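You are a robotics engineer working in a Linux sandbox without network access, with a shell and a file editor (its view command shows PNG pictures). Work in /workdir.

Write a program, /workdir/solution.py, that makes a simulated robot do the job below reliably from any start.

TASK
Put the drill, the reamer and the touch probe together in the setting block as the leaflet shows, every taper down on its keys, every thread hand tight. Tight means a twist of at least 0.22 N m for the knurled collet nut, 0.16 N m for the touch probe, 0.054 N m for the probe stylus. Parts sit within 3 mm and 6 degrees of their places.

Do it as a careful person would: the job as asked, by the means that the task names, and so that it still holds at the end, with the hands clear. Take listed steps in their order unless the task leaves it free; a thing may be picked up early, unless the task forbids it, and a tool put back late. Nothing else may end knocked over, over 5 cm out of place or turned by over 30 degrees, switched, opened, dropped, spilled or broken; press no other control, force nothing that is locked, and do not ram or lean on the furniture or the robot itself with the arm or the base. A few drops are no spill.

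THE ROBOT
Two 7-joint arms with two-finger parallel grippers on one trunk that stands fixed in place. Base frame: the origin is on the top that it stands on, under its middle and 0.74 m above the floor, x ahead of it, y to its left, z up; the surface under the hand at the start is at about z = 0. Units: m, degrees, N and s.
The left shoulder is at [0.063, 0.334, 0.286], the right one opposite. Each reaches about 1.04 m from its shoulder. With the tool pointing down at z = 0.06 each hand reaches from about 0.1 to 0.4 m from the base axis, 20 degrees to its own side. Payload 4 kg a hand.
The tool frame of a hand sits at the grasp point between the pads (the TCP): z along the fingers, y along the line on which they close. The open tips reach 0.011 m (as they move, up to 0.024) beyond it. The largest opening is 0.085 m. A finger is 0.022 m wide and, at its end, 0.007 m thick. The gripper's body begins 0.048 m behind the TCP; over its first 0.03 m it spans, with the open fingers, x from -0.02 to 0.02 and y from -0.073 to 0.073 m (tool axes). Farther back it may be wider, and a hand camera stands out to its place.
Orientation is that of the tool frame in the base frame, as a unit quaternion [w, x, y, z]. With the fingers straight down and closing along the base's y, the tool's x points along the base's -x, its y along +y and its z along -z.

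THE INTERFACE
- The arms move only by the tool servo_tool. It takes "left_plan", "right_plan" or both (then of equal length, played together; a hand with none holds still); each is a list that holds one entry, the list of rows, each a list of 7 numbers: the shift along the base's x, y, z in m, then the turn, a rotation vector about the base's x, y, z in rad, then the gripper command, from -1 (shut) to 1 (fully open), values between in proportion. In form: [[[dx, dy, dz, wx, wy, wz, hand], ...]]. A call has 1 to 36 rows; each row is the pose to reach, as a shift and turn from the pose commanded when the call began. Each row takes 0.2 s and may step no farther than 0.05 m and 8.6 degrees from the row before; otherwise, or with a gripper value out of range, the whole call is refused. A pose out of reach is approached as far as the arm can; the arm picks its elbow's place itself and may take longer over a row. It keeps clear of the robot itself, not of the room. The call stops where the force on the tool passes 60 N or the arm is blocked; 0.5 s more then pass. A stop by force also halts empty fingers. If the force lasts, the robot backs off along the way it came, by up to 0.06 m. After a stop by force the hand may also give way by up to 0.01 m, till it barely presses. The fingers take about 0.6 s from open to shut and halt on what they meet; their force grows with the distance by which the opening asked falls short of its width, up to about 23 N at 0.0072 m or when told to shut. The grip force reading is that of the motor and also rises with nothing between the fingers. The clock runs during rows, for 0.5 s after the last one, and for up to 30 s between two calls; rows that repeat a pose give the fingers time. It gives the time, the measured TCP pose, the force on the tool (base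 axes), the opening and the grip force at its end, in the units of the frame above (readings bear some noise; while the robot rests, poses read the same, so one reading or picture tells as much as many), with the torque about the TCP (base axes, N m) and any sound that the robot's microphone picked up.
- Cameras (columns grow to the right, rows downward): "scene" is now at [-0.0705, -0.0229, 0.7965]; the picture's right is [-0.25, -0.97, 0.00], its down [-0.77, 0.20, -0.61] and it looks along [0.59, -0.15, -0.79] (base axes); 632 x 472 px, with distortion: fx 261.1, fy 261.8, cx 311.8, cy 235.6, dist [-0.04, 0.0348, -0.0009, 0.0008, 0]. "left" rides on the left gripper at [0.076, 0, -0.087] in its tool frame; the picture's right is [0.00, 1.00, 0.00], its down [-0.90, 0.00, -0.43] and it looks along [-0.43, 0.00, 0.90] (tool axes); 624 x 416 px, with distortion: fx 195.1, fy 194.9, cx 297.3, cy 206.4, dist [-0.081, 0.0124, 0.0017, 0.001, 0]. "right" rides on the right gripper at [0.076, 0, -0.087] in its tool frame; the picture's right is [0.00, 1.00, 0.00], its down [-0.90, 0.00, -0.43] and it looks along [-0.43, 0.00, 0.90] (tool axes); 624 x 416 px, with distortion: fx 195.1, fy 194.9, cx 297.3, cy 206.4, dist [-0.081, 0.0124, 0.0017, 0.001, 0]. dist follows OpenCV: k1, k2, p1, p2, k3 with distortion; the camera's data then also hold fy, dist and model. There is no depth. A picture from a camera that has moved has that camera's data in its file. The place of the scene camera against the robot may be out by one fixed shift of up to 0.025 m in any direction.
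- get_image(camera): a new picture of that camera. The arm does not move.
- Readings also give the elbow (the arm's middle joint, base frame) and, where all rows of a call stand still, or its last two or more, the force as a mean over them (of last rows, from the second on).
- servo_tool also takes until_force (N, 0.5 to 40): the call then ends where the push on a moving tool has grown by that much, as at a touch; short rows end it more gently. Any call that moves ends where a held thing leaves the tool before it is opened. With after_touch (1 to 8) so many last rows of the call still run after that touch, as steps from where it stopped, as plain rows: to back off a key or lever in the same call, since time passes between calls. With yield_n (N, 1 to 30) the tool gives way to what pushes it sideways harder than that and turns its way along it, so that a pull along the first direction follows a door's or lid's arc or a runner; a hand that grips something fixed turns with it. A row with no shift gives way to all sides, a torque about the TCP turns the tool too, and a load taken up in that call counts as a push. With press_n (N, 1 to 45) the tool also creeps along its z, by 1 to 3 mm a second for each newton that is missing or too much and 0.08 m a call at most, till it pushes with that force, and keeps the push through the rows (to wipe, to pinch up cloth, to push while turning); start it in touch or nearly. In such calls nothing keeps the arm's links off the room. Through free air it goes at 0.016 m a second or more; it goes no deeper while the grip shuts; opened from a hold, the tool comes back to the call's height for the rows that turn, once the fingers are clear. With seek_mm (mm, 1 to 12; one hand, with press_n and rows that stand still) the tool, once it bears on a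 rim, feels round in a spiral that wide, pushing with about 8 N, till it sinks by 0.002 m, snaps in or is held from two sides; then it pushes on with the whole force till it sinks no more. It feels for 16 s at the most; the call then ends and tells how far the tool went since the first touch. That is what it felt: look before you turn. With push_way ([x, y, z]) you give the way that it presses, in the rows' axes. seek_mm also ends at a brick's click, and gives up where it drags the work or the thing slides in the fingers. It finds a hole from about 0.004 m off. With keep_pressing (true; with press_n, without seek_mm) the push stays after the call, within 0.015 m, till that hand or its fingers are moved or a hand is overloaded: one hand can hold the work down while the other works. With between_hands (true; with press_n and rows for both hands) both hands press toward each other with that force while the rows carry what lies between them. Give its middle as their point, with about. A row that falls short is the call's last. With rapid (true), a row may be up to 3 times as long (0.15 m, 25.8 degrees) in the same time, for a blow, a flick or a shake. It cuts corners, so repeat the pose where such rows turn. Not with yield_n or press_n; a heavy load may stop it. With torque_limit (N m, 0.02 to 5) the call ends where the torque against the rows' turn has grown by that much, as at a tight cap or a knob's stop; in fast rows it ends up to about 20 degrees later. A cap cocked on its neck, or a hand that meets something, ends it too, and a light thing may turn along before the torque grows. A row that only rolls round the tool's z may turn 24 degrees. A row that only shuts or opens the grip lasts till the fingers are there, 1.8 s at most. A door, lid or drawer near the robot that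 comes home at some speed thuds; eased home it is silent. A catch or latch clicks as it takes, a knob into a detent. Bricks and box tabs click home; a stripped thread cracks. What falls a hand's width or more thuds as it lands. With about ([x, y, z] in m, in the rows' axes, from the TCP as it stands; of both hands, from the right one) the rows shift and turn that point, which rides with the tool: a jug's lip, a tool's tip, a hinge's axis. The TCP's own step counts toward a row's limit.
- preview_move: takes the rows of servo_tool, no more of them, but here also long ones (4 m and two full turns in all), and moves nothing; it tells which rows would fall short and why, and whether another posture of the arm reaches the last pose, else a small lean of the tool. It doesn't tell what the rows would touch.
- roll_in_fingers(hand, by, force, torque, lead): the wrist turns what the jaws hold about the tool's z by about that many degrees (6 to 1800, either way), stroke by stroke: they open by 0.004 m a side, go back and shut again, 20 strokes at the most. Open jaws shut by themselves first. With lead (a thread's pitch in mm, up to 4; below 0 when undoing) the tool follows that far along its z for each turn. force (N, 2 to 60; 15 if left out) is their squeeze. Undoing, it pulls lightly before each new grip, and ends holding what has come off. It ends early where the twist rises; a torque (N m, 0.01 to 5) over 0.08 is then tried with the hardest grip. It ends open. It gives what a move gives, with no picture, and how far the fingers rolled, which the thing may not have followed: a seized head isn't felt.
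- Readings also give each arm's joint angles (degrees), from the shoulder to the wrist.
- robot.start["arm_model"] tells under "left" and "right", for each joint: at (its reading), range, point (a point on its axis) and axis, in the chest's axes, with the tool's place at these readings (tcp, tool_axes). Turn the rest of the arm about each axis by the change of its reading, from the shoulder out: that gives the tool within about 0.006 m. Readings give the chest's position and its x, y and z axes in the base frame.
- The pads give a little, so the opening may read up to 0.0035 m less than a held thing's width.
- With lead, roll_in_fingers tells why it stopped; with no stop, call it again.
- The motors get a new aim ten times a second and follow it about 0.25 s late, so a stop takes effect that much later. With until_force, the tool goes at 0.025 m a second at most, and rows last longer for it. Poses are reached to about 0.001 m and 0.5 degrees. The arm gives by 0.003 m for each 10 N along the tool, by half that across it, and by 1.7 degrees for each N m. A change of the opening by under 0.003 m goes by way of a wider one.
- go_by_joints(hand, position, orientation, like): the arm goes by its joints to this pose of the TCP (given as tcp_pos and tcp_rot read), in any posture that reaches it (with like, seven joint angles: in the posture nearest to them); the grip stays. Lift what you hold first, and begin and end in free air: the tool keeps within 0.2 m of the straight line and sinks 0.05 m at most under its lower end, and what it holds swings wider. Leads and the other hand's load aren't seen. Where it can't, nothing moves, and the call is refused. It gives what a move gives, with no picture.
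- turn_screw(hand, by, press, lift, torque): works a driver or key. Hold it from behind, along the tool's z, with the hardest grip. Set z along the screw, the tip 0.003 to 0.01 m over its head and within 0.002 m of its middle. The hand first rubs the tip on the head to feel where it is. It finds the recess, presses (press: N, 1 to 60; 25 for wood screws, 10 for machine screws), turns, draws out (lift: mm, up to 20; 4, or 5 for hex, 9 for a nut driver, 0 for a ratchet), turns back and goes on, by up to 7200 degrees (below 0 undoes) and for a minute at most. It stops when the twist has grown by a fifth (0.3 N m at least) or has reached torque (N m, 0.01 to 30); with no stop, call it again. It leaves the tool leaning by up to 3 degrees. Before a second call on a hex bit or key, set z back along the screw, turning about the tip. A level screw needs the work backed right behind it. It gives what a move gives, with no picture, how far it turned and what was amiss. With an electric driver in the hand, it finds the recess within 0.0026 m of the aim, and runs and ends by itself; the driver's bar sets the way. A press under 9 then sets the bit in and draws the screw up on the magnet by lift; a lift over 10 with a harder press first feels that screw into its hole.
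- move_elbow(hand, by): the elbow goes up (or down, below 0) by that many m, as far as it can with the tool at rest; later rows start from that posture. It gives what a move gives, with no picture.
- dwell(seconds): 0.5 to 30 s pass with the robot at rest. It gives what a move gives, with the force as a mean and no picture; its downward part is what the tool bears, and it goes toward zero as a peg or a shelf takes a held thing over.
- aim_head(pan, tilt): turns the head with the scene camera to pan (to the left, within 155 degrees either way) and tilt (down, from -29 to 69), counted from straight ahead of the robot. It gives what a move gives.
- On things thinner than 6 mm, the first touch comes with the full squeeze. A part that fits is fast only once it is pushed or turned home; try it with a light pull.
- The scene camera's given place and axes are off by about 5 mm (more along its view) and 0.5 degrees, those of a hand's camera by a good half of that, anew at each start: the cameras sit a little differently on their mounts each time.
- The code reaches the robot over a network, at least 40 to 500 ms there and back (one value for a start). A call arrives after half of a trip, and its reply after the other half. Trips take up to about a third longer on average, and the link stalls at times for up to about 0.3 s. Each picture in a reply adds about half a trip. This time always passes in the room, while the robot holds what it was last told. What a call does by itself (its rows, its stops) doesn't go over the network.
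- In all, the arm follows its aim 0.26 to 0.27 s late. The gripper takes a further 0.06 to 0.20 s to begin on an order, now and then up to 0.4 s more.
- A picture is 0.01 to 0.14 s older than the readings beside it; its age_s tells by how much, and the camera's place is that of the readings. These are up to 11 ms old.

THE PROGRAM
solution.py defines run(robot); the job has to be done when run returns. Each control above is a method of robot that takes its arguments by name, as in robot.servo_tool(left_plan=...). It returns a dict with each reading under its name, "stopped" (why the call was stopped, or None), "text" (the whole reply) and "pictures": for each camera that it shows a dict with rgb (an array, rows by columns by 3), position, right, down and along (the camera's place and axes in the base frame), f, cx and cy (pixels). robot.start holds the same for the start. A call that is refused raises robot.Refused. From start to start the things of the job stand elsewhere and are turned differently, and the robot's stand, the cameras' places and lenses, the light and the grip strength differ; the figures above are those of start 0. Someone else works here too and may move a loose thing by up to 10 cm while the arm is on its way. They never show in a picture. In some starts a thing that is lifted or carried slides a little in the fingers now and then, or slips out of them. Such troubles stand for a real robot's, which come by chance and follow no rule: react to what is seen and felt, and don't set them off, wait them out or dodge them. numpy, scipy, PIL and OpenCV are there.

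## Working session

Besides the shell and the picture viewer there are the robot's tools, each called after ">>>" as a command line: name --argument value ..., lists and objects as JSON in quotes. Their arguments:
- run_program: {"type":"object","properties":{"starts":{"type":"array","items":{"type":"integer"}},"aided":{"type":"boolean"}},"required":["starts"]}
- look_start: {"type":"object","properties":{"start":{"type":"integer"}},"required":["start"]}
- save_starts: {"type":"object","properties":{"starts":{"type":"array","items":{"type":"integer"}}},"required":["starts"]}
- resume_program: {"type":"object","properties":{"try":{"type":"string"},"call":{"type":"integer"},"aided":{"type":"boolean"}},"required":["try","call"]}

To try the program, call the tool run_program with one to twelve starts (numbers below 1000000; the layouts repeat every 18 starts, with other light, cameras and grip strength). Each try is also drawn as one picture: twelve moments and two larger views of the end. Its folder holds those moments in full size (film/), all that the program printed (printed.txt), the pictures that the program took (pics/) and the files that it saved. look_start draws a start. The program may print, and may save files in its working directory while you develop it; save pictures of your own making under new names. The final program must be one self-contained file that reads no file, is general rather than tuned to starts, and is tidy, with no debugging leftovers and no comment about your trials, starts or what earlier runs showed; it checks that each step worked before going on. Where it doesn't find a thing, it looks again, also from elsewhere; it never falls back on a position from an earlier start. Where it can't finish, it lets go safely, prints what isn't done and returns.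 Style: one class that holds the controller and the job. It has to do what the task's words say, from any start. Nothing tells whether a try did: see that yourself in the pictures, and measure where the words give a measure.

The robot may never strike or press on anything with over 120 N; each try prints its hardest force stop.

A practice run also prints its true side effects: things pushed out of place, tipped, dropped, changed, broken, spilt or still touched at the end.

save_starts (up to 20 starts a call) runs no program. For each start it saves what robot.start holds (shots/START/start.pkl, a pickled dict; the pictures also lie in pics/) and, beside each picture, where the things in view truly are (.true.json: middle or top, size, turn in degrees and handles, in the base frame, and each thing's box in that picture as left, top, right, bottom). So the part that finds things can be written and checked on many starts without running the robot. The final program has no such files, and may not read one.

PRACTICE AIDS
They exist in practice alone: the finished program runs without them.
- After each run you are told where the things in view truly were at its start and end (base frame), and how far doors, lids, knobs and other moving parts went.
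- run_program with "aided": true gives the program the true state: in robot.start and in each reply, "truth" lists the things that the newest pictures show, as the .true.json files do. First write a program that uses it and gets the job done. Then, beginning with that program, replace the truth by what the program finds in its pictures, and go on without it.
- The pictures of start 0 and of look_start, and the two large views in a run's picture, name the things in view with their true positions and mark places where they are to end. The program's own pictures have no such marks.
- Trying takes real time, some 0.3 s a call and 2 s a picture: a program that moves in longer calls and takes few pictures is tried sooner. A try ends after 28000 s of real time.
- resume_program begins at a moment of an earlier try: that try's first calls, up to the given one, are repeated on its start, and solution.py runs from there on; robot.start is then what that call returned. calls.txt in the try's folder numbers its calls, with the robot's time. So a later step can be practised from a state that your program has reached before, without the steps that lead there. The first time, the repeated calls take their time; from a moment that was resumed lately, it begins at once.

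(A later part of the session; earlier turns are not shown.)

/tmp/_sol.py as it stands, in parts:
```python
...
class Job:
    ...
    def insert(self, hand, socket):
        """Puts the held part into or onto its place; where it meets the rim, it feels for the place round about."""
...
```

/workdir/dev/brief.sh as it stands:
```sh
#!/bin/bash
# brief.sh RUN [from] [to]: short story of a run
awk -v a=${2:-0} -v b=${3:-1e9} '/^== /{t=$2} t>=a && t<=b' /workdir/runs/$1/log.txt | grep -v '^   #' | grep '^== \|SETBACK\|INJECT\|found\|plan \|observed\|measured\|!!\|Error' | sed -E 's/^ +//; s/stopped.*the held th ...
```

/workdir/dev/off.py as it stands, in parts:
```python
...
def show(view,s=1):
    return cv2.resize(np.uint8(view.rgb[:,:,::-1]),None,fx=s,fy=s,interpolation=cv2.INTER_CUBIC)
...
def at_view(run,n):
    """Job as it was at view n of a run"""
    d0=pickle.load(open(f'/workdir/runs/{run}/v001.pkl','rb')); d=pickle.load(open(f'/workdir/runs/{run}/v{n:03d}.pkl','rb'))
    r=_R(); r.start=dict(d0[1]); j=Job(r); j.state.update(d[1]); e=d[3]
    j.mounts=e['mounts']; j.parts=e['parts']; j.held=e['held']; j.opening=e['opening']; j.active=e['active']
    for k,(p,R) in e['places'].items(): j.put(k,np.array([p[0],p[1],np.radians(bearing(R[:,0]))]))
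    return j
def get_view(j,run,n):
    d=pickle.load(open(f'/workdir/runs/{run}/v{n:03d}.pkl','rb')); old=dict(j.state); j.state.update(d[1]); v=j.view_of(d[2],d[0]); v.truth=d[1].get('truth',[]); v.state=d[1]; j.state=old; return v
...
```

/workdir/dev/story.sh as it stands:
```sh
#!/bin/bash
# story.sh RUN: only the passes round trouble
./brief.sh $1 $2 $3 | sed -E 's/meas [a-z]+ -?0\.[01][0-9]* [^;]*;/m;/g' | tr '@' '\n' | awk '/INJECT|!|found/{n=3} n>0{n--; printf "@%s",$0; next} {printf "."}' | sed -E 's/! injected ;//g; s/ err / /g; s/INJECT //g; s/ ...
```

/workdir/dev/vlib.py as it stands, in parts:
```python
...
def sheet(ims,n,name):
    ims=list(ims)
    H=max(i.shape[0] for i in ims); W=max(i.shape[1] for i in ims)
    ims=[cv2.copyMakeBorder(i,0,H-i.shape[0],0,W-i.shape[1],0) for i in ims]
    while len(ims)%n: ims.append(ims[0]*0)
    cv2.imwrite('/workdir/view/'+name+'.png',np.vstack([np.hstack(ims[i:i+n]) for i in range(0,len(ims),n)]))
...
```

>>> run_program --starts '[11,15,1,2]' --aided true

```text
start 11: the program ran to its end; ended at 2689 s after 1037 calls; force stops 0; side effects: none; picture: runs/025_start11/film.png
truly, at the start (base frame, m): collet chuck middle [0.432, -0.106, 0.023], turned -54.0 degrees; collet middle [0.075, -0.201, 0.017], turned -151.0 degrees; collet chuck middle [0.289, -0.313, 0.02], turned -55.0 degrees; collet middle [0.268, -0.346, 0.017], turned -100.0 degrees; twist drill middle [0.622, -0.406, 0.049], turned -70.0 degrees; reamer middle [0.566, -0.427, 0.042], turned -70.0 degrees; probe shank middle [0.311, 0.087, 0.019], turned -111.0 degrees; knurled collet nut middle [0.373, -0.059, 0.014], turned -44.0 degrees; knurled collet nut middle [0.315, -0.403, 0.014], turned -137.0 degrees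; touch probe middle [0.253, -0.207, 0.021], turned -171.0 degrees; probe stylus middle [0.51, -0.447, 0.043], turned -70.0 degrees; tool board middle [0.566, -0.427, 0.011], turned -70.0 degrees; leaflet middle [0.724, -0.232, 0.133], turned -55.0 degrees
truly, at the end (base frame, m): collet chuck middle [0.308, -0.117, 0.073], turned 136.0 degrees; collet chuck middle [0.378, -0.188, 0.073], turned -44.0 degrees; collet middle [0.308, -0.117, 0.125], turned -54.0 degrees; twist drill middle [0.308, -0.118, 0.153], turned 9.0 degrees; reamer middle [0.378, -0.188, 0.146], turned -12.0 degrees; probe shank middle [0.449, -0.258, 0.068], turned 134.0 degrees; knurled collet nut middle [0.308, -0.117, 0.133], turned -87.0 degrees; knurled collet nut middle [0.378, -0.188, 0.133], turned 70.0 degrees; touch probe middle [0.627, 0.084, 0.022], turned -68.0 degrees; probe stylus middle [0.51, -0.447, 0.043], turned -70.0 degrees
done 9 cpu 829 setbacks 14 Not done (the probe cannot be gripped where it is): probe on socket 3, stylus on socket 3.

start 15: the program ran to its end; ended at 2215 s after 822 calls; force stops 0; side effects: tl collet was dropped, not set down; tl probe was dropped, not set down; tl nut was dropped, not set down; picture: runs/025_start15/film.png
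truly, at the start (base frame, m): collet chuck middle [0.243, -0.118, 0.026], turned -43.0 degrees; collet middle [0.291, -0.277, 0.017], turned 50.0 degrees; collet chuck middle [0.155, 0.128, 0.023], turned -177.0 degrees; collet middle [0.179, -0.223, 0.017], turned 110.0 degrees; twist drill middle [0.53, -0.306, 0.049], turned -52.0 degrees; reamer middle [0.483, -0.343, 0.042], turned -52.0 degrees; probe shank middle [0.401, -0.067, 0.019], turned 90.0 degrees; knurled collet nut middle [0.278, -0.436, 0.014], turned -33.0 degrees; knurled collet nut middle [0.357, 0.018, 0.014], turned 135.0 degrees; touch probe middle [0.167, -0.118, 0.021], turned 177.0 degrees; probe stylus middle [0.436, -0.38, 0.043], turned -52.0 degrees; leaflet middle [0.725, -0.219, 0.133], turned -43.0 degrees; taper carrier middle [0.229, 0.092, 0.037], turned -52.0 degrees
truly, at the end (base frame, m): collet chuck middle [0.308, -0.116, 0.073], turned -44.0 degrees; collet chuck middle [0.237, -0.046, 0.073], turned 134.0 degrees; twist drill middle [0.238, -0.047, 0.153], turned 5.0 degrees; reamer middle [0.308, -0.117, 0.146], turned -151.0 degrees; probe shank middle [0.378, -0.187, 0.068], turned -47.0 degrees; knurled collet nut middle [0.237, -0.046, 0.133], turned -58.0 degrees; knurled collet nut middle [0.308, -0.116, 0.133], turned -171.0 degrees; touch probe middle [0.378, -0.187, 0.129], turned 165.0 degrees; probe stylus middle [0.378, -0.187, 0.172], turned -67.0 degrees
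done 11 cpu 239 setbacks 9 All parts are seated and the threads are tight.

start 1: the program ran to its end; ended at 3231 s after 1449 calls; force stops 0; side effects: none; picture: runs/025_start1/film.png
truly, at the start (base frame, m): collet chuck middle [0.279, -0.034, 0.022], turned 151.0 degrees; collet middle [0.344, -0.229, 0.017], turned -37.0 degrees; collet chuck middle [0.418, -0.06, 0.023], turned 138.0 degrees; collet middle [0.138, -0.202, 0.017], turned 2.0 degrees; twist drill middle [0.552, -0.342, 0.049], turned -19.0 degrees; reamer middle [0.533, -0.399, 0.042], turned -19.0 degrees; probe shank middle [0.371, 0.14, 0.018], turned -69.0 degrees; knurled collet nut middle [0.309, -0.315, 0.014], turned 99.0 degrees; knurled collet nut middle [0.4, -0.509, 0.014], turned 89.0 degrees; touch probe middle [0.186, -0.295, 0.021], turned -110.0 degrees; probe stylus middle [0.513, -0.456, 0.043], turned -19.0 degrees; tool board middle [0.532, -0.399, 0.011], turned -19.0 degrees; taper carrier middle [0.246, 0.039, 0.037], turned -71.0 degrees
truly, at the end (base frame, m): collet chuck middle [0.378, -0.187, 0.073], turned 136.0 degrees; collet middle [0.378, -0.187, 0.125], turned -39.0 degrees; collet chuck middle [0.308, -0.117, 0.073], turned 133.0 degrees; collet middle [0.308, -0.117, 0.125], turned 10.0 degrees; twist drill middle [0.307, -0.117, 0.153], turned 149.0 degrees; reamer middle [0.378, -0.187, 0.146], turned 22.0 degrees; probe shank middle [0.449, -0.259, 0.068], turned 137.0 degrees; knurled collet nut middle [0.308, -0.117, 0.133], turned 85.0 degrees; knurled collet nut middle [0.378, -0.187, 0.133], turned 43.0 degrees; touch probe middle [0.449, -0.259, 0.129], turned -42.0 degrees; probe stylus middle [0.506,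 0.069, 0.006], turned 30.0 degrees
done 10 cpu 211 setbacks 10 Not done (the stylus does not go in): stylus on socket 3.

start 2: the program ran to its end; ended at 1849 s after 724 calls; force stops 0; side effects: none; picture: runs/025_start2/film.png
truly, at the start (base frame, m): collet chuck middle [0.286, -0.015, 0.023], turned -168.0 degrees; collet middle [0.08, -0.201, 0.017], turned -78.0 degrees; collet chuck middle [0.45, -0.078, 0.023], turned 130.0 degrees; collet middle [0.391, 0.051, 0.017], turned 112.0 degrees; twist drill middle [0.572, -0.375, 0.049], turned -43.0 degrees; reamer middle [0.53, -0.419, 0.042], turned -43.0 degrees; probe shank middle [0.381, -0.093, 0.018], turned -70.0 degrees; knurled collet nut middle [0.332, -0.274, 0.014], turned 128.0 degrees; knurled collet nut middle [0.389, -0.35, 0.014], turned 171.0 degrees; touch probe middle [0.318, -0.485, 0.021], turned -48.0 degrees; probe stylus middle [0.489, -0.463, 0.043], turned -43.0 degrees; leaflet middle [0.763, -0.218, 0.133], turned -47.0 degrees; tool board middle [0.53, -0.419, 0.011], turned -43.0 degrees
truly, at the end (base frame, m): collet chuck middle [0.378, -0.187, 0.073], turned 134.0 degrees; collet middle [0.378, -0.187, 0.125], turned -71.0 degrees; collet chuck middle [0.308, -0.117, 0.073], turned 136.0 degrees; collet middle [0.308, -0.116, 0.125], turned 110.0 degrees; twist drill middle [0.308, -0.116, 0.153], turned 16.0 degrees; reamer middle [0.379, -0.187, 0.146], turned -63.0 degrees; probe shank middle [0.449, -0.258, 0.068], turned 133.0 degrees; knurled collet nut middle [0.378, -0.187, 0.133], turned 75.0 degrees; knurled collet nut middle [0.308, -0.117, 0.133], turned -179.0 degrees; touch probe middle [0.449, -0.258, 0.129], turned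 24.0 degrees; probe stylus middle [0.449, -0.258, 0.172], turned 60.0 degrees
done 11 cpu 238 setbacks 5 All parts are seated and the threads are tight.
```

```bash
cd /workdir/dev; ./story.sh 025_start11 | cut -c1-3300; echo; ./story.sh 025_start1 | cut -c1-4200
```

```text
.@0;found chuck 0.31 [-1,-1,0] 90/88;found chuck 0.21 [0,0,1] 75/75;found nut 0.6 [0,-1,0] 0/0;found nut 0.5 [0,-1,0] 0/0;found probe 0.37 [0,-1,0] 0/0;found shank 0.13 [0,-1,0] 75/74;found collet 0.33 [0,-1,0] 0/0;found collet 0.29 [0,-1,0] 0/0;@106;obs chuck 0.28 [-1,-1,0] 89/88;plan chuck right 75 0.012 0.9 0.066 3.0 seat;@166;......@381;drop shank [ 0.455 -0.263  0.228] [ 0. -0.  1.];@391;meas shank 0.22 0.0825 [0,0,-2] 0/0;meas shank 0.25 0.083 [0,0,-1] 0/0;@424;meas shank 0.26 0.084 [0,0,0] 0/0;meas shank 0.25 0.083 [0,0,-1] 0/0;..........@656;drop drill [ 0.511 -0.215  0.14 ] [ 0.01 -0.03  1.  ];@661;found drill 0.44 [0,0,0] 0/0;obs drill 0.5 [0,0,0] 0/0;plan drill right 0 0.07 0.0 0.03 0.3 seat;@720;@736;meas drill 0.58 0.108 [0,0,0] 0/0;meas drill 0.53 0.1075 [0,0,-1] 0/0;@744;obs reamer 0.46 [0,0,0] 0/0;plan reamer right 0 0.06 0.0 0.029 0.4 seat;drop in lift reamer;@772;obs reamer 0.43 [0,0,0] 0/0;plan reamer right 0 0.06 0.0 0.029 0.5 seat;@819;.@852;obs nut 0.45 [0,-1,0] 0/0;plan nut right 0 0.016 0.0 0.063 0.5 seat;drop in lift nut;@884;found nut 0.59 [0,0,0] 0/0;obs nut 0.6 [0,0,0] 0/0;plan nut right 0 0.016 0.0 0.063 0.5 seat;@934;@1047;meas nut 0.37 0.119 [0,-1,0] 0/0;meas nut 0.38 0.119 [0,-1,0] 0/0;.@1084;drop nut [ 0.335 -0.379  0.102] [ 0.   -0.01  1.  ];@1088;found nut 0.49 [0,-1,0] 180/180;obs nut 0.54 [1,0,0] 180/180;plan nut right 160 0.008 3.4 0.063 5.6 aside;!! go_by_joints it found no way there; nothing moved;@1168;obs nut 0.51 [0,-1,0] 90/90;plan nut right 60 0.016 2.2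 0.063 3.2 seat;@1194;...@1378;drop probe [ 0.265 -0.21   0.175] [-0.  0.  1.];@1382;found probe 0.34 [0,0,0] 0/0;obs probe 0.38 [0,0,0] 0/0;plan probe right 20 0.016 1.3 0.064 2.2 seat;@1441;! the right arm SLIP;@1442;found probe 0.34 [1,0,1] 135/137;obs probe 0.43 [0,0,0] 137/137;plan probe left 135 0.016 3.4 0.064 9.0 aside;@1539;obs probe 0.45 [0,-1,0] 90/90;plan probe right 75 0.016 3.9 0.064 10.6 seat;@1597;! the right arm SLIP;@1602;m;m;m;m;m;m;found probe 0.27 [0,-1,0] 90/90;obs probe 0.38 [0,0,0] 89/90;! the probe cannot be gripped where it is ;@1923;obs probe 0.29 [0,0,0] 89/90;! the probe cannot be gripped where it is ;@1956;obs probe 0.23 [0,0,0] 89/90;! the probe cannot be gripped where it is ;@1989;obs probe 0.19 [8,5,0] 144/90;! the probe cannot be gripped where it is ;@2023;m;m;m;m;! the probe was not found ;@2317;m;m;m;m;m;m;found probe 0.36 [0,-1,0] 90/90;obs probe 0.39 [0,0,0] 89/90;! the probe cannot be gripped where it is ;@2676;

.@0;found chuck 0.28 [-1,-1,0] 90/89;found chuck 0.17 [0,0,0] 81/82;found nut 0.46 [0,0,0] 0/0;found probe 0.45 [-1,0,0] 0/0;found shank 0.09 [-5,10,5] 91/75;found collet 0.34 [0,0,0] 0/0;found collet 0.25 [-1,0,0] 0/0;@99;obs chuck 0.25 [-1,-1,0] 90/89;plan chuck right 65 0.012 0.6 0.066 2.1 seat;@158;......@359;obs shank 0.15 [-1,1,1] 75/75;plan shank right 55 0.012 0.0 0.066 1.4 seat;drop in lift shank;@407;found shank 0.14 [0,0,1] 75/75;obs shank 0.12 [0,0,1] 75/75;plan shank right 55 0.012 0.0 0.066 1.2 seat;@459;@481;m;meas shank 0.21 0.083 [0,0,-1] 0/0;........@746;drop drill [ 0.434 -0.181  0.138] [ 0.04 -0.05  1.  ];@752;found drill 0.48 [0,0,0] 90/90;obs drill 0.56 [0,0,0] 90/90;plan drill right 75 0.056 5.1 0.03 6.4 seat;@807;@829;meas drill 0.36 0.113 [-1,0,4] 0/0;meas drill 0.45 0.107 [-1,0,-1] 0/0;.....@981;drop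 nut [ 0.371 -0.175  0.227] [ 0.02 -0.04  1.  ];@989;found nut 0.39 [0,0,0] 92/90;obs nut 0.48 [0,0,0] 0/0;plan nut left 0 0.016 0.0 0.063 0.4 seat;@1073;drop nut [ 0.312 -0.301  0.108] [ 0.   -0.01  1.  ];@1079;found nut 0.55 [0,0,0] 0/0;obs nut 0.48 [0,0,0] 0/0;plan nut left 0 0.016 0.0 0.063 0.6 seat;@1145;@1257;meas nut 0.39 0.12 [-1,0,0] 0/0;meas nut 0.39 0.119 [-1,0,0] 0/0;.....@1511;drop probe [ 0.357 -0.286  0.125] [-0.01  0.    1.  ];@1517;found probe 0.23 [0,0,0] 89/90;obs probe 0.44 [-1,0,0] 89/90;plan probe right 75 0.016 2.5 0.064 4.4 seat;@1607;@1625;meas probe 0.5 0.114 [0,0,1] 0/0;.@1766;obs stylus 0.36 [0,0,0] 0/0;plan stylus right 0 0.015 0.0 0.033 1.6 seat;drop in lift stylus;@1799;found stylus 0.21 [0,0,0] 89/90;obs stylus 0.32 [0,0,0] 90/90;plan stylus right 75 0.015 3.9 0.033 5.0 seat;@1851;! the stylus does not go in ;@2149;@2171;obs stylus 0.25 [-1,0,0] 90/90;plan stylus right 75 0.015 3.9 0.033 4.8 seat;@2200;! the stylus does not go in ;@2498;@2517;obs stylus 0.27 [0,0,0] 90/90;plan stylus right 75 0.015 3.9 0.033 4.6 seat;@2547;! the stylus does not go in ;@2845;@2869;obs stylus 0.29 [0,0,0] 90/90;plan stylus right 75 0.015 3.9 0.033 4.8 seat;@2900;! the stylus does not go in ;@3197;
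```

```bash
cd /workdir/dev; ./story.sh 025_start15 | cut -c280-3000; echo; ./story.sh 025_start2 | cut -c280-2000; awk '/^== /{t=$2} t>=1382 && t<=1602' ../runs/025_start11/log.txt | grep -B3 'SETBACK\|in hand' | grep -v 'view\|^--' | sed -E "s/'stopped': /S:/; s/\{'until_force': /uf/; s/^ +//" | cut -c1-120
```

```text
n chuck right 65 0.012 2.0 0.066 6.2 seat;@177;..@248;obs chuck 0.28 [1,0,0] 99/98;plan chuck left 75 0.012 2.3 0.066 7.9 seat;! the left arm SLIP;@304;found chuck 0.28 [2,1,1] 101/98;obs chuck 0.29 [2,0,1] 101/98;plan chuck left 65 0.012 3.0 0.066 8.0 seat;@369;@396;meas chuck 0.33 0.082 [0,0,-2] 0/1;meas chuck 0.3 0.082 [0,0,-2] 0/1;.@458;obs shank 0.17 [0,0,0] 74/74;plan shank left 55 0.012 0.0 0.066 1.2 seat;! the left arm SLIP;@486;found shank 0.15 [0,0,0] 74/74;obs shank 0.16 [0,0,0] 75/74;plan shank left 55 0.012 0.0 0.066 1.2 seat;! the left arm SLIP;@531;found shank 0.12 [0,0,0] 75/74;obs shank 0.15 [0,0,0] 74/74;plan shank left 55 0.012 0.0 0.066 1.1 seat;@577;@598;m;meas shank 0.21 0.084 [0,0,0] 0/0;.....@738;drop collet [ 0.301 -0.247  0.108] [-0.01  0.    1.  ];@742;found collet 0.27 [0,0,0] 0/0;obs collet 0.27 [0,0,0] 0/0;plan collet left 0 0.03 0.0 0.045 0.4 seat;@798;@815;meas collet 0.33 0.109 [1,0,1] 0/0;meas collet 0.27 0.1085 [1,0,0] 0/0;...@905;obs reamer 0.44 [0,0,0] 0/0;plan reamer right 0 0.06 0.0 0.029 0.4 seat;drop in lift reamer;@938;found reamer 0.31 [6,0,-2] 100/90;obs reamer 0.34 [4,0,0] 90/90;plan reamer right 35 0.054 4.2 0.021 7.8 pull;@1005;obs reamer 0.27 [5,2,0] 90/90;plan reamer right 60 0.054 4.8 0.029 6.2 seat;! the reamer has slipped out ;@1037;found reamer 0.28 [0,1,1] 89/90;obs reamer 0.32 [0,-1,0] 91/90;@1069;obs reamer 0.33 [0,0,0] 91/90;plan reamer right 60 0.054 4.8 0.029 6.2 seat;@1102;...@1198;drop nut [0.347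 0.015 0.142] [-0. -0.  1.];@1204;found nut 0.49 [1,0,0] 180/180;obs nut 0.56 [0,0,0] 0/0;plan nut right 20 0.016 1.3 0.063 2.2 seat;@1253;@1274;meas nut 0.42 0.124 [0,0,0] 0/0;meas nut 0.43 0.124 [0,0,0] 0/0;.......@1728;drop probe [ 0.173 -0.124  0.218] [0. 0. 1.];@1733;found probe 0.45 [0,0,0] 0/0;obs probe 0.47 [0,-1,0] 0/0;plan probe left 0 0.016 0.0 0.064 0.8 seat;@1797;@1902;meas probe 0.47 0.109 [0,0,1] 0/0;meas probe 0.44 0.1095 [0,0,1] 0/0;.@1962;drop stylus [ 0.396 -0.214  0.164] [ 0.01 -0.01  1.  ];@1967;found stylus 0.23 [0,1,1] 115/117;obs stylus 0.3 [0,0,1] 117/117;plan stylus right 60 0.015 3.6 0.033 6.7 seat;@2035;@2074;meas stylus 0.24 0.1465 [0,0,0] 0/0;..

 chuck right 75 0.012 0.9 0.066 2.6 seat;@152;drop chuck [ 0.4   -0.084  0.119] [ 0.91  0.42 -0.07];@156;found chuck 0.19 [-1,1,1] 76/75;obs chuck 0.21 [-1,2,1] 76/75;found shank 0.15 [1,0,1] 74/75;plan chuck right 75 0.012 0.9 0.058 6.4 seat;@213;@231;meas chuck 0.38 0.077 [0,1,-1] 0/0;meas chuck 0.38 0.0775 [0,1,0] 0/0;............@534;obs collet 0.28 [-1,0,0] 0/0;plan collet right 35 0.0295 1.0 0.045 2.1 seat;drop in lift collet;@568;m;m;m;found collet 0.15 [3,2,0] 83/83;obs collet 0.22 [0,0,0] 82/83;plan collet left 75 0.0295 5.1 0.037 10.8 seat;@740;! the collet has slipped out ;@807;meas collet 0.44 0.1085 [0,1,0] 0/0;meas collet 0.38 0.1085 [0,1,0] 0/0;@845;meas collet 0.21 0.1085 [0,1,0] 0/0;.....@973;drop reamer [ 0.516 -0.364  0.11 ] [-0.   -0.02  1.  ];@978;found reamer 0.34 [0,1,0] 104/76;obs reamer 0.32 [-1,0,1] 73/76;@1013;obs reamer 0.32 [0,0,1] 73/76;plan reamer right 75 0.054 3.3 0.029 5.8 seat;@1043;............@1592;drop stylus [ 0.491 -0.417  0.121] [-0.01 -0.01  1.  ];@1596;found stylus 0.22 [0,1,0] 89/90;obs stylus 0.25 [0,0,0] 89/90;plan stylus right 20 0.015 3.7 0.033 6.9 seat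;@1646;@1659;m;meas stylus 0.28 0.146 [0,0,0] 0/0;...
#614 t1435.9 r 2r [-2.0,0.1,-5.2] 0d uf8} -> [272.4,-213.7,29.1] F[-0.6,0.9,0.3] Mz-0.01 o64.3 
#615 t1437.4 r 2r [0.0,0.0,0.0] 0d  -> [272.8,-213.8,29.2] F[0.5,-1.0,0.6] Mz0.02 o43.1 
in hand probe 20 1.3 believed err [-0.4, 0.0, -0.1] tilt 0/0
#618 t1441.0 r 4r [0.0,0.0,60.0] 0d  -> [272.9,-212.7,120.4] F[0.1,-0.4,-0.4] Mz0.0 o43.1 
== 1441.0 9
#619 t1442.1 r 7r [0.4,-0.0,159.7] 0d  -> [273.3,-212.6,119.5] F[-0.3,0.2,1.1] Mz0.01 o0.1 {S:'stopped in row 2 (right h
SETBACK the right arm stopped: stopped in row 2 (right hand): the held thing left the tool; the commanded pose is now th
#643 t1512.5 l 2r [-0.2,2.3,-5.1] 0d uf8} -> [319.0,-185.0,49.8] F[0.8,0.3,-0.2] Mz0.01 o64.3 
#644 t1514.0 l 2r [0.0,0.0,0.0] 0d  -> [318.9,-184.8,49.8] F[0.5,-0.1,0.6] Mz0.0 o43.8 
in hand probe 135 3.4 believed err [0.2, -0.0, -0.8] tilt 136/137
#648 t1526.0 l 10r [3.9,-60.0,260.4] 47d  -> [324.7,-242.1,401.0] F[0.1,0.7,-1.5] Mz0.01 o43.8 
#649 t1529.6 l 15r [196.3,272.2,-277.6] 74d  -> [520.7,28.9,122.6] F[0.9,0.4,-2.3] Mz0.0 o43.0 
in hand probe 135 3.4 believed err [1.4, 0.3, -1.7] tilt 90/90
#669 t1592.2 r 2r [1.6,-2.3,-4.0] 0d uf8} -> [517.4,42.5,37.8] F[-0.2,0.5,0.1] Mz0.0 o64.3 
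#670 t1594.2 r 2r [0.0,0.0,0.0] 0d  -> [517.4,42.5,37.6] F[-0.1,-0.1,0.1] Mz-0.04 o44.0 
in hand probe 75 3.9 believed err [0.0, -0.1, 0.0] tilt 90/90
#673 t1597.8 r 4r [0.0,0.0,60.0] 0d  -> [518.0,41.8,128.0] F[0.4,-0.3,-1.4] Mz0.0 o44.0 
== 1597.8 9
#674 t1602.6 r go_by_joints  -> [435.7,-107.3,304.9] F[-0.9,0.0,0.6] Mz0.01 o0.0 {S:'stopped (right hand): the held thin
SETBACK the right arm stopped: stopped (right hand): the held thing left the tool; the commanded pose is now the measure
```

```bash
cd /workdir/dev; cat > /tmp/v.py <<'E'
import sys; sys.path.insert(0,'/workdir/dev')
from off import *
run='025_start11'; L=open(f'/workdir/runs/{run}/log.txt').read().split('\n')
i=[k for k,l in enumerate(L) if l.startswith('== 1923')][0]
ns=[int(x.split()[1]) for x in L[i:] if x.startswith('   view')][:2]
j=at_view(run,ns[0]); ims=[show(get_view(j,run,n)) for n in ns]
sc=cv2.imread('/workdir/start0/pics/000_scene.png')[:416,:624]; s2=cv2.imread('/workdir/shots/11/pics/000_scene.png')
ims+= [sc]+([s2[:416,:624]] if s2 is not None else [])
sheet(ims,2,'a')
E
python /tmp/v.py
```

```text
(no output)
```

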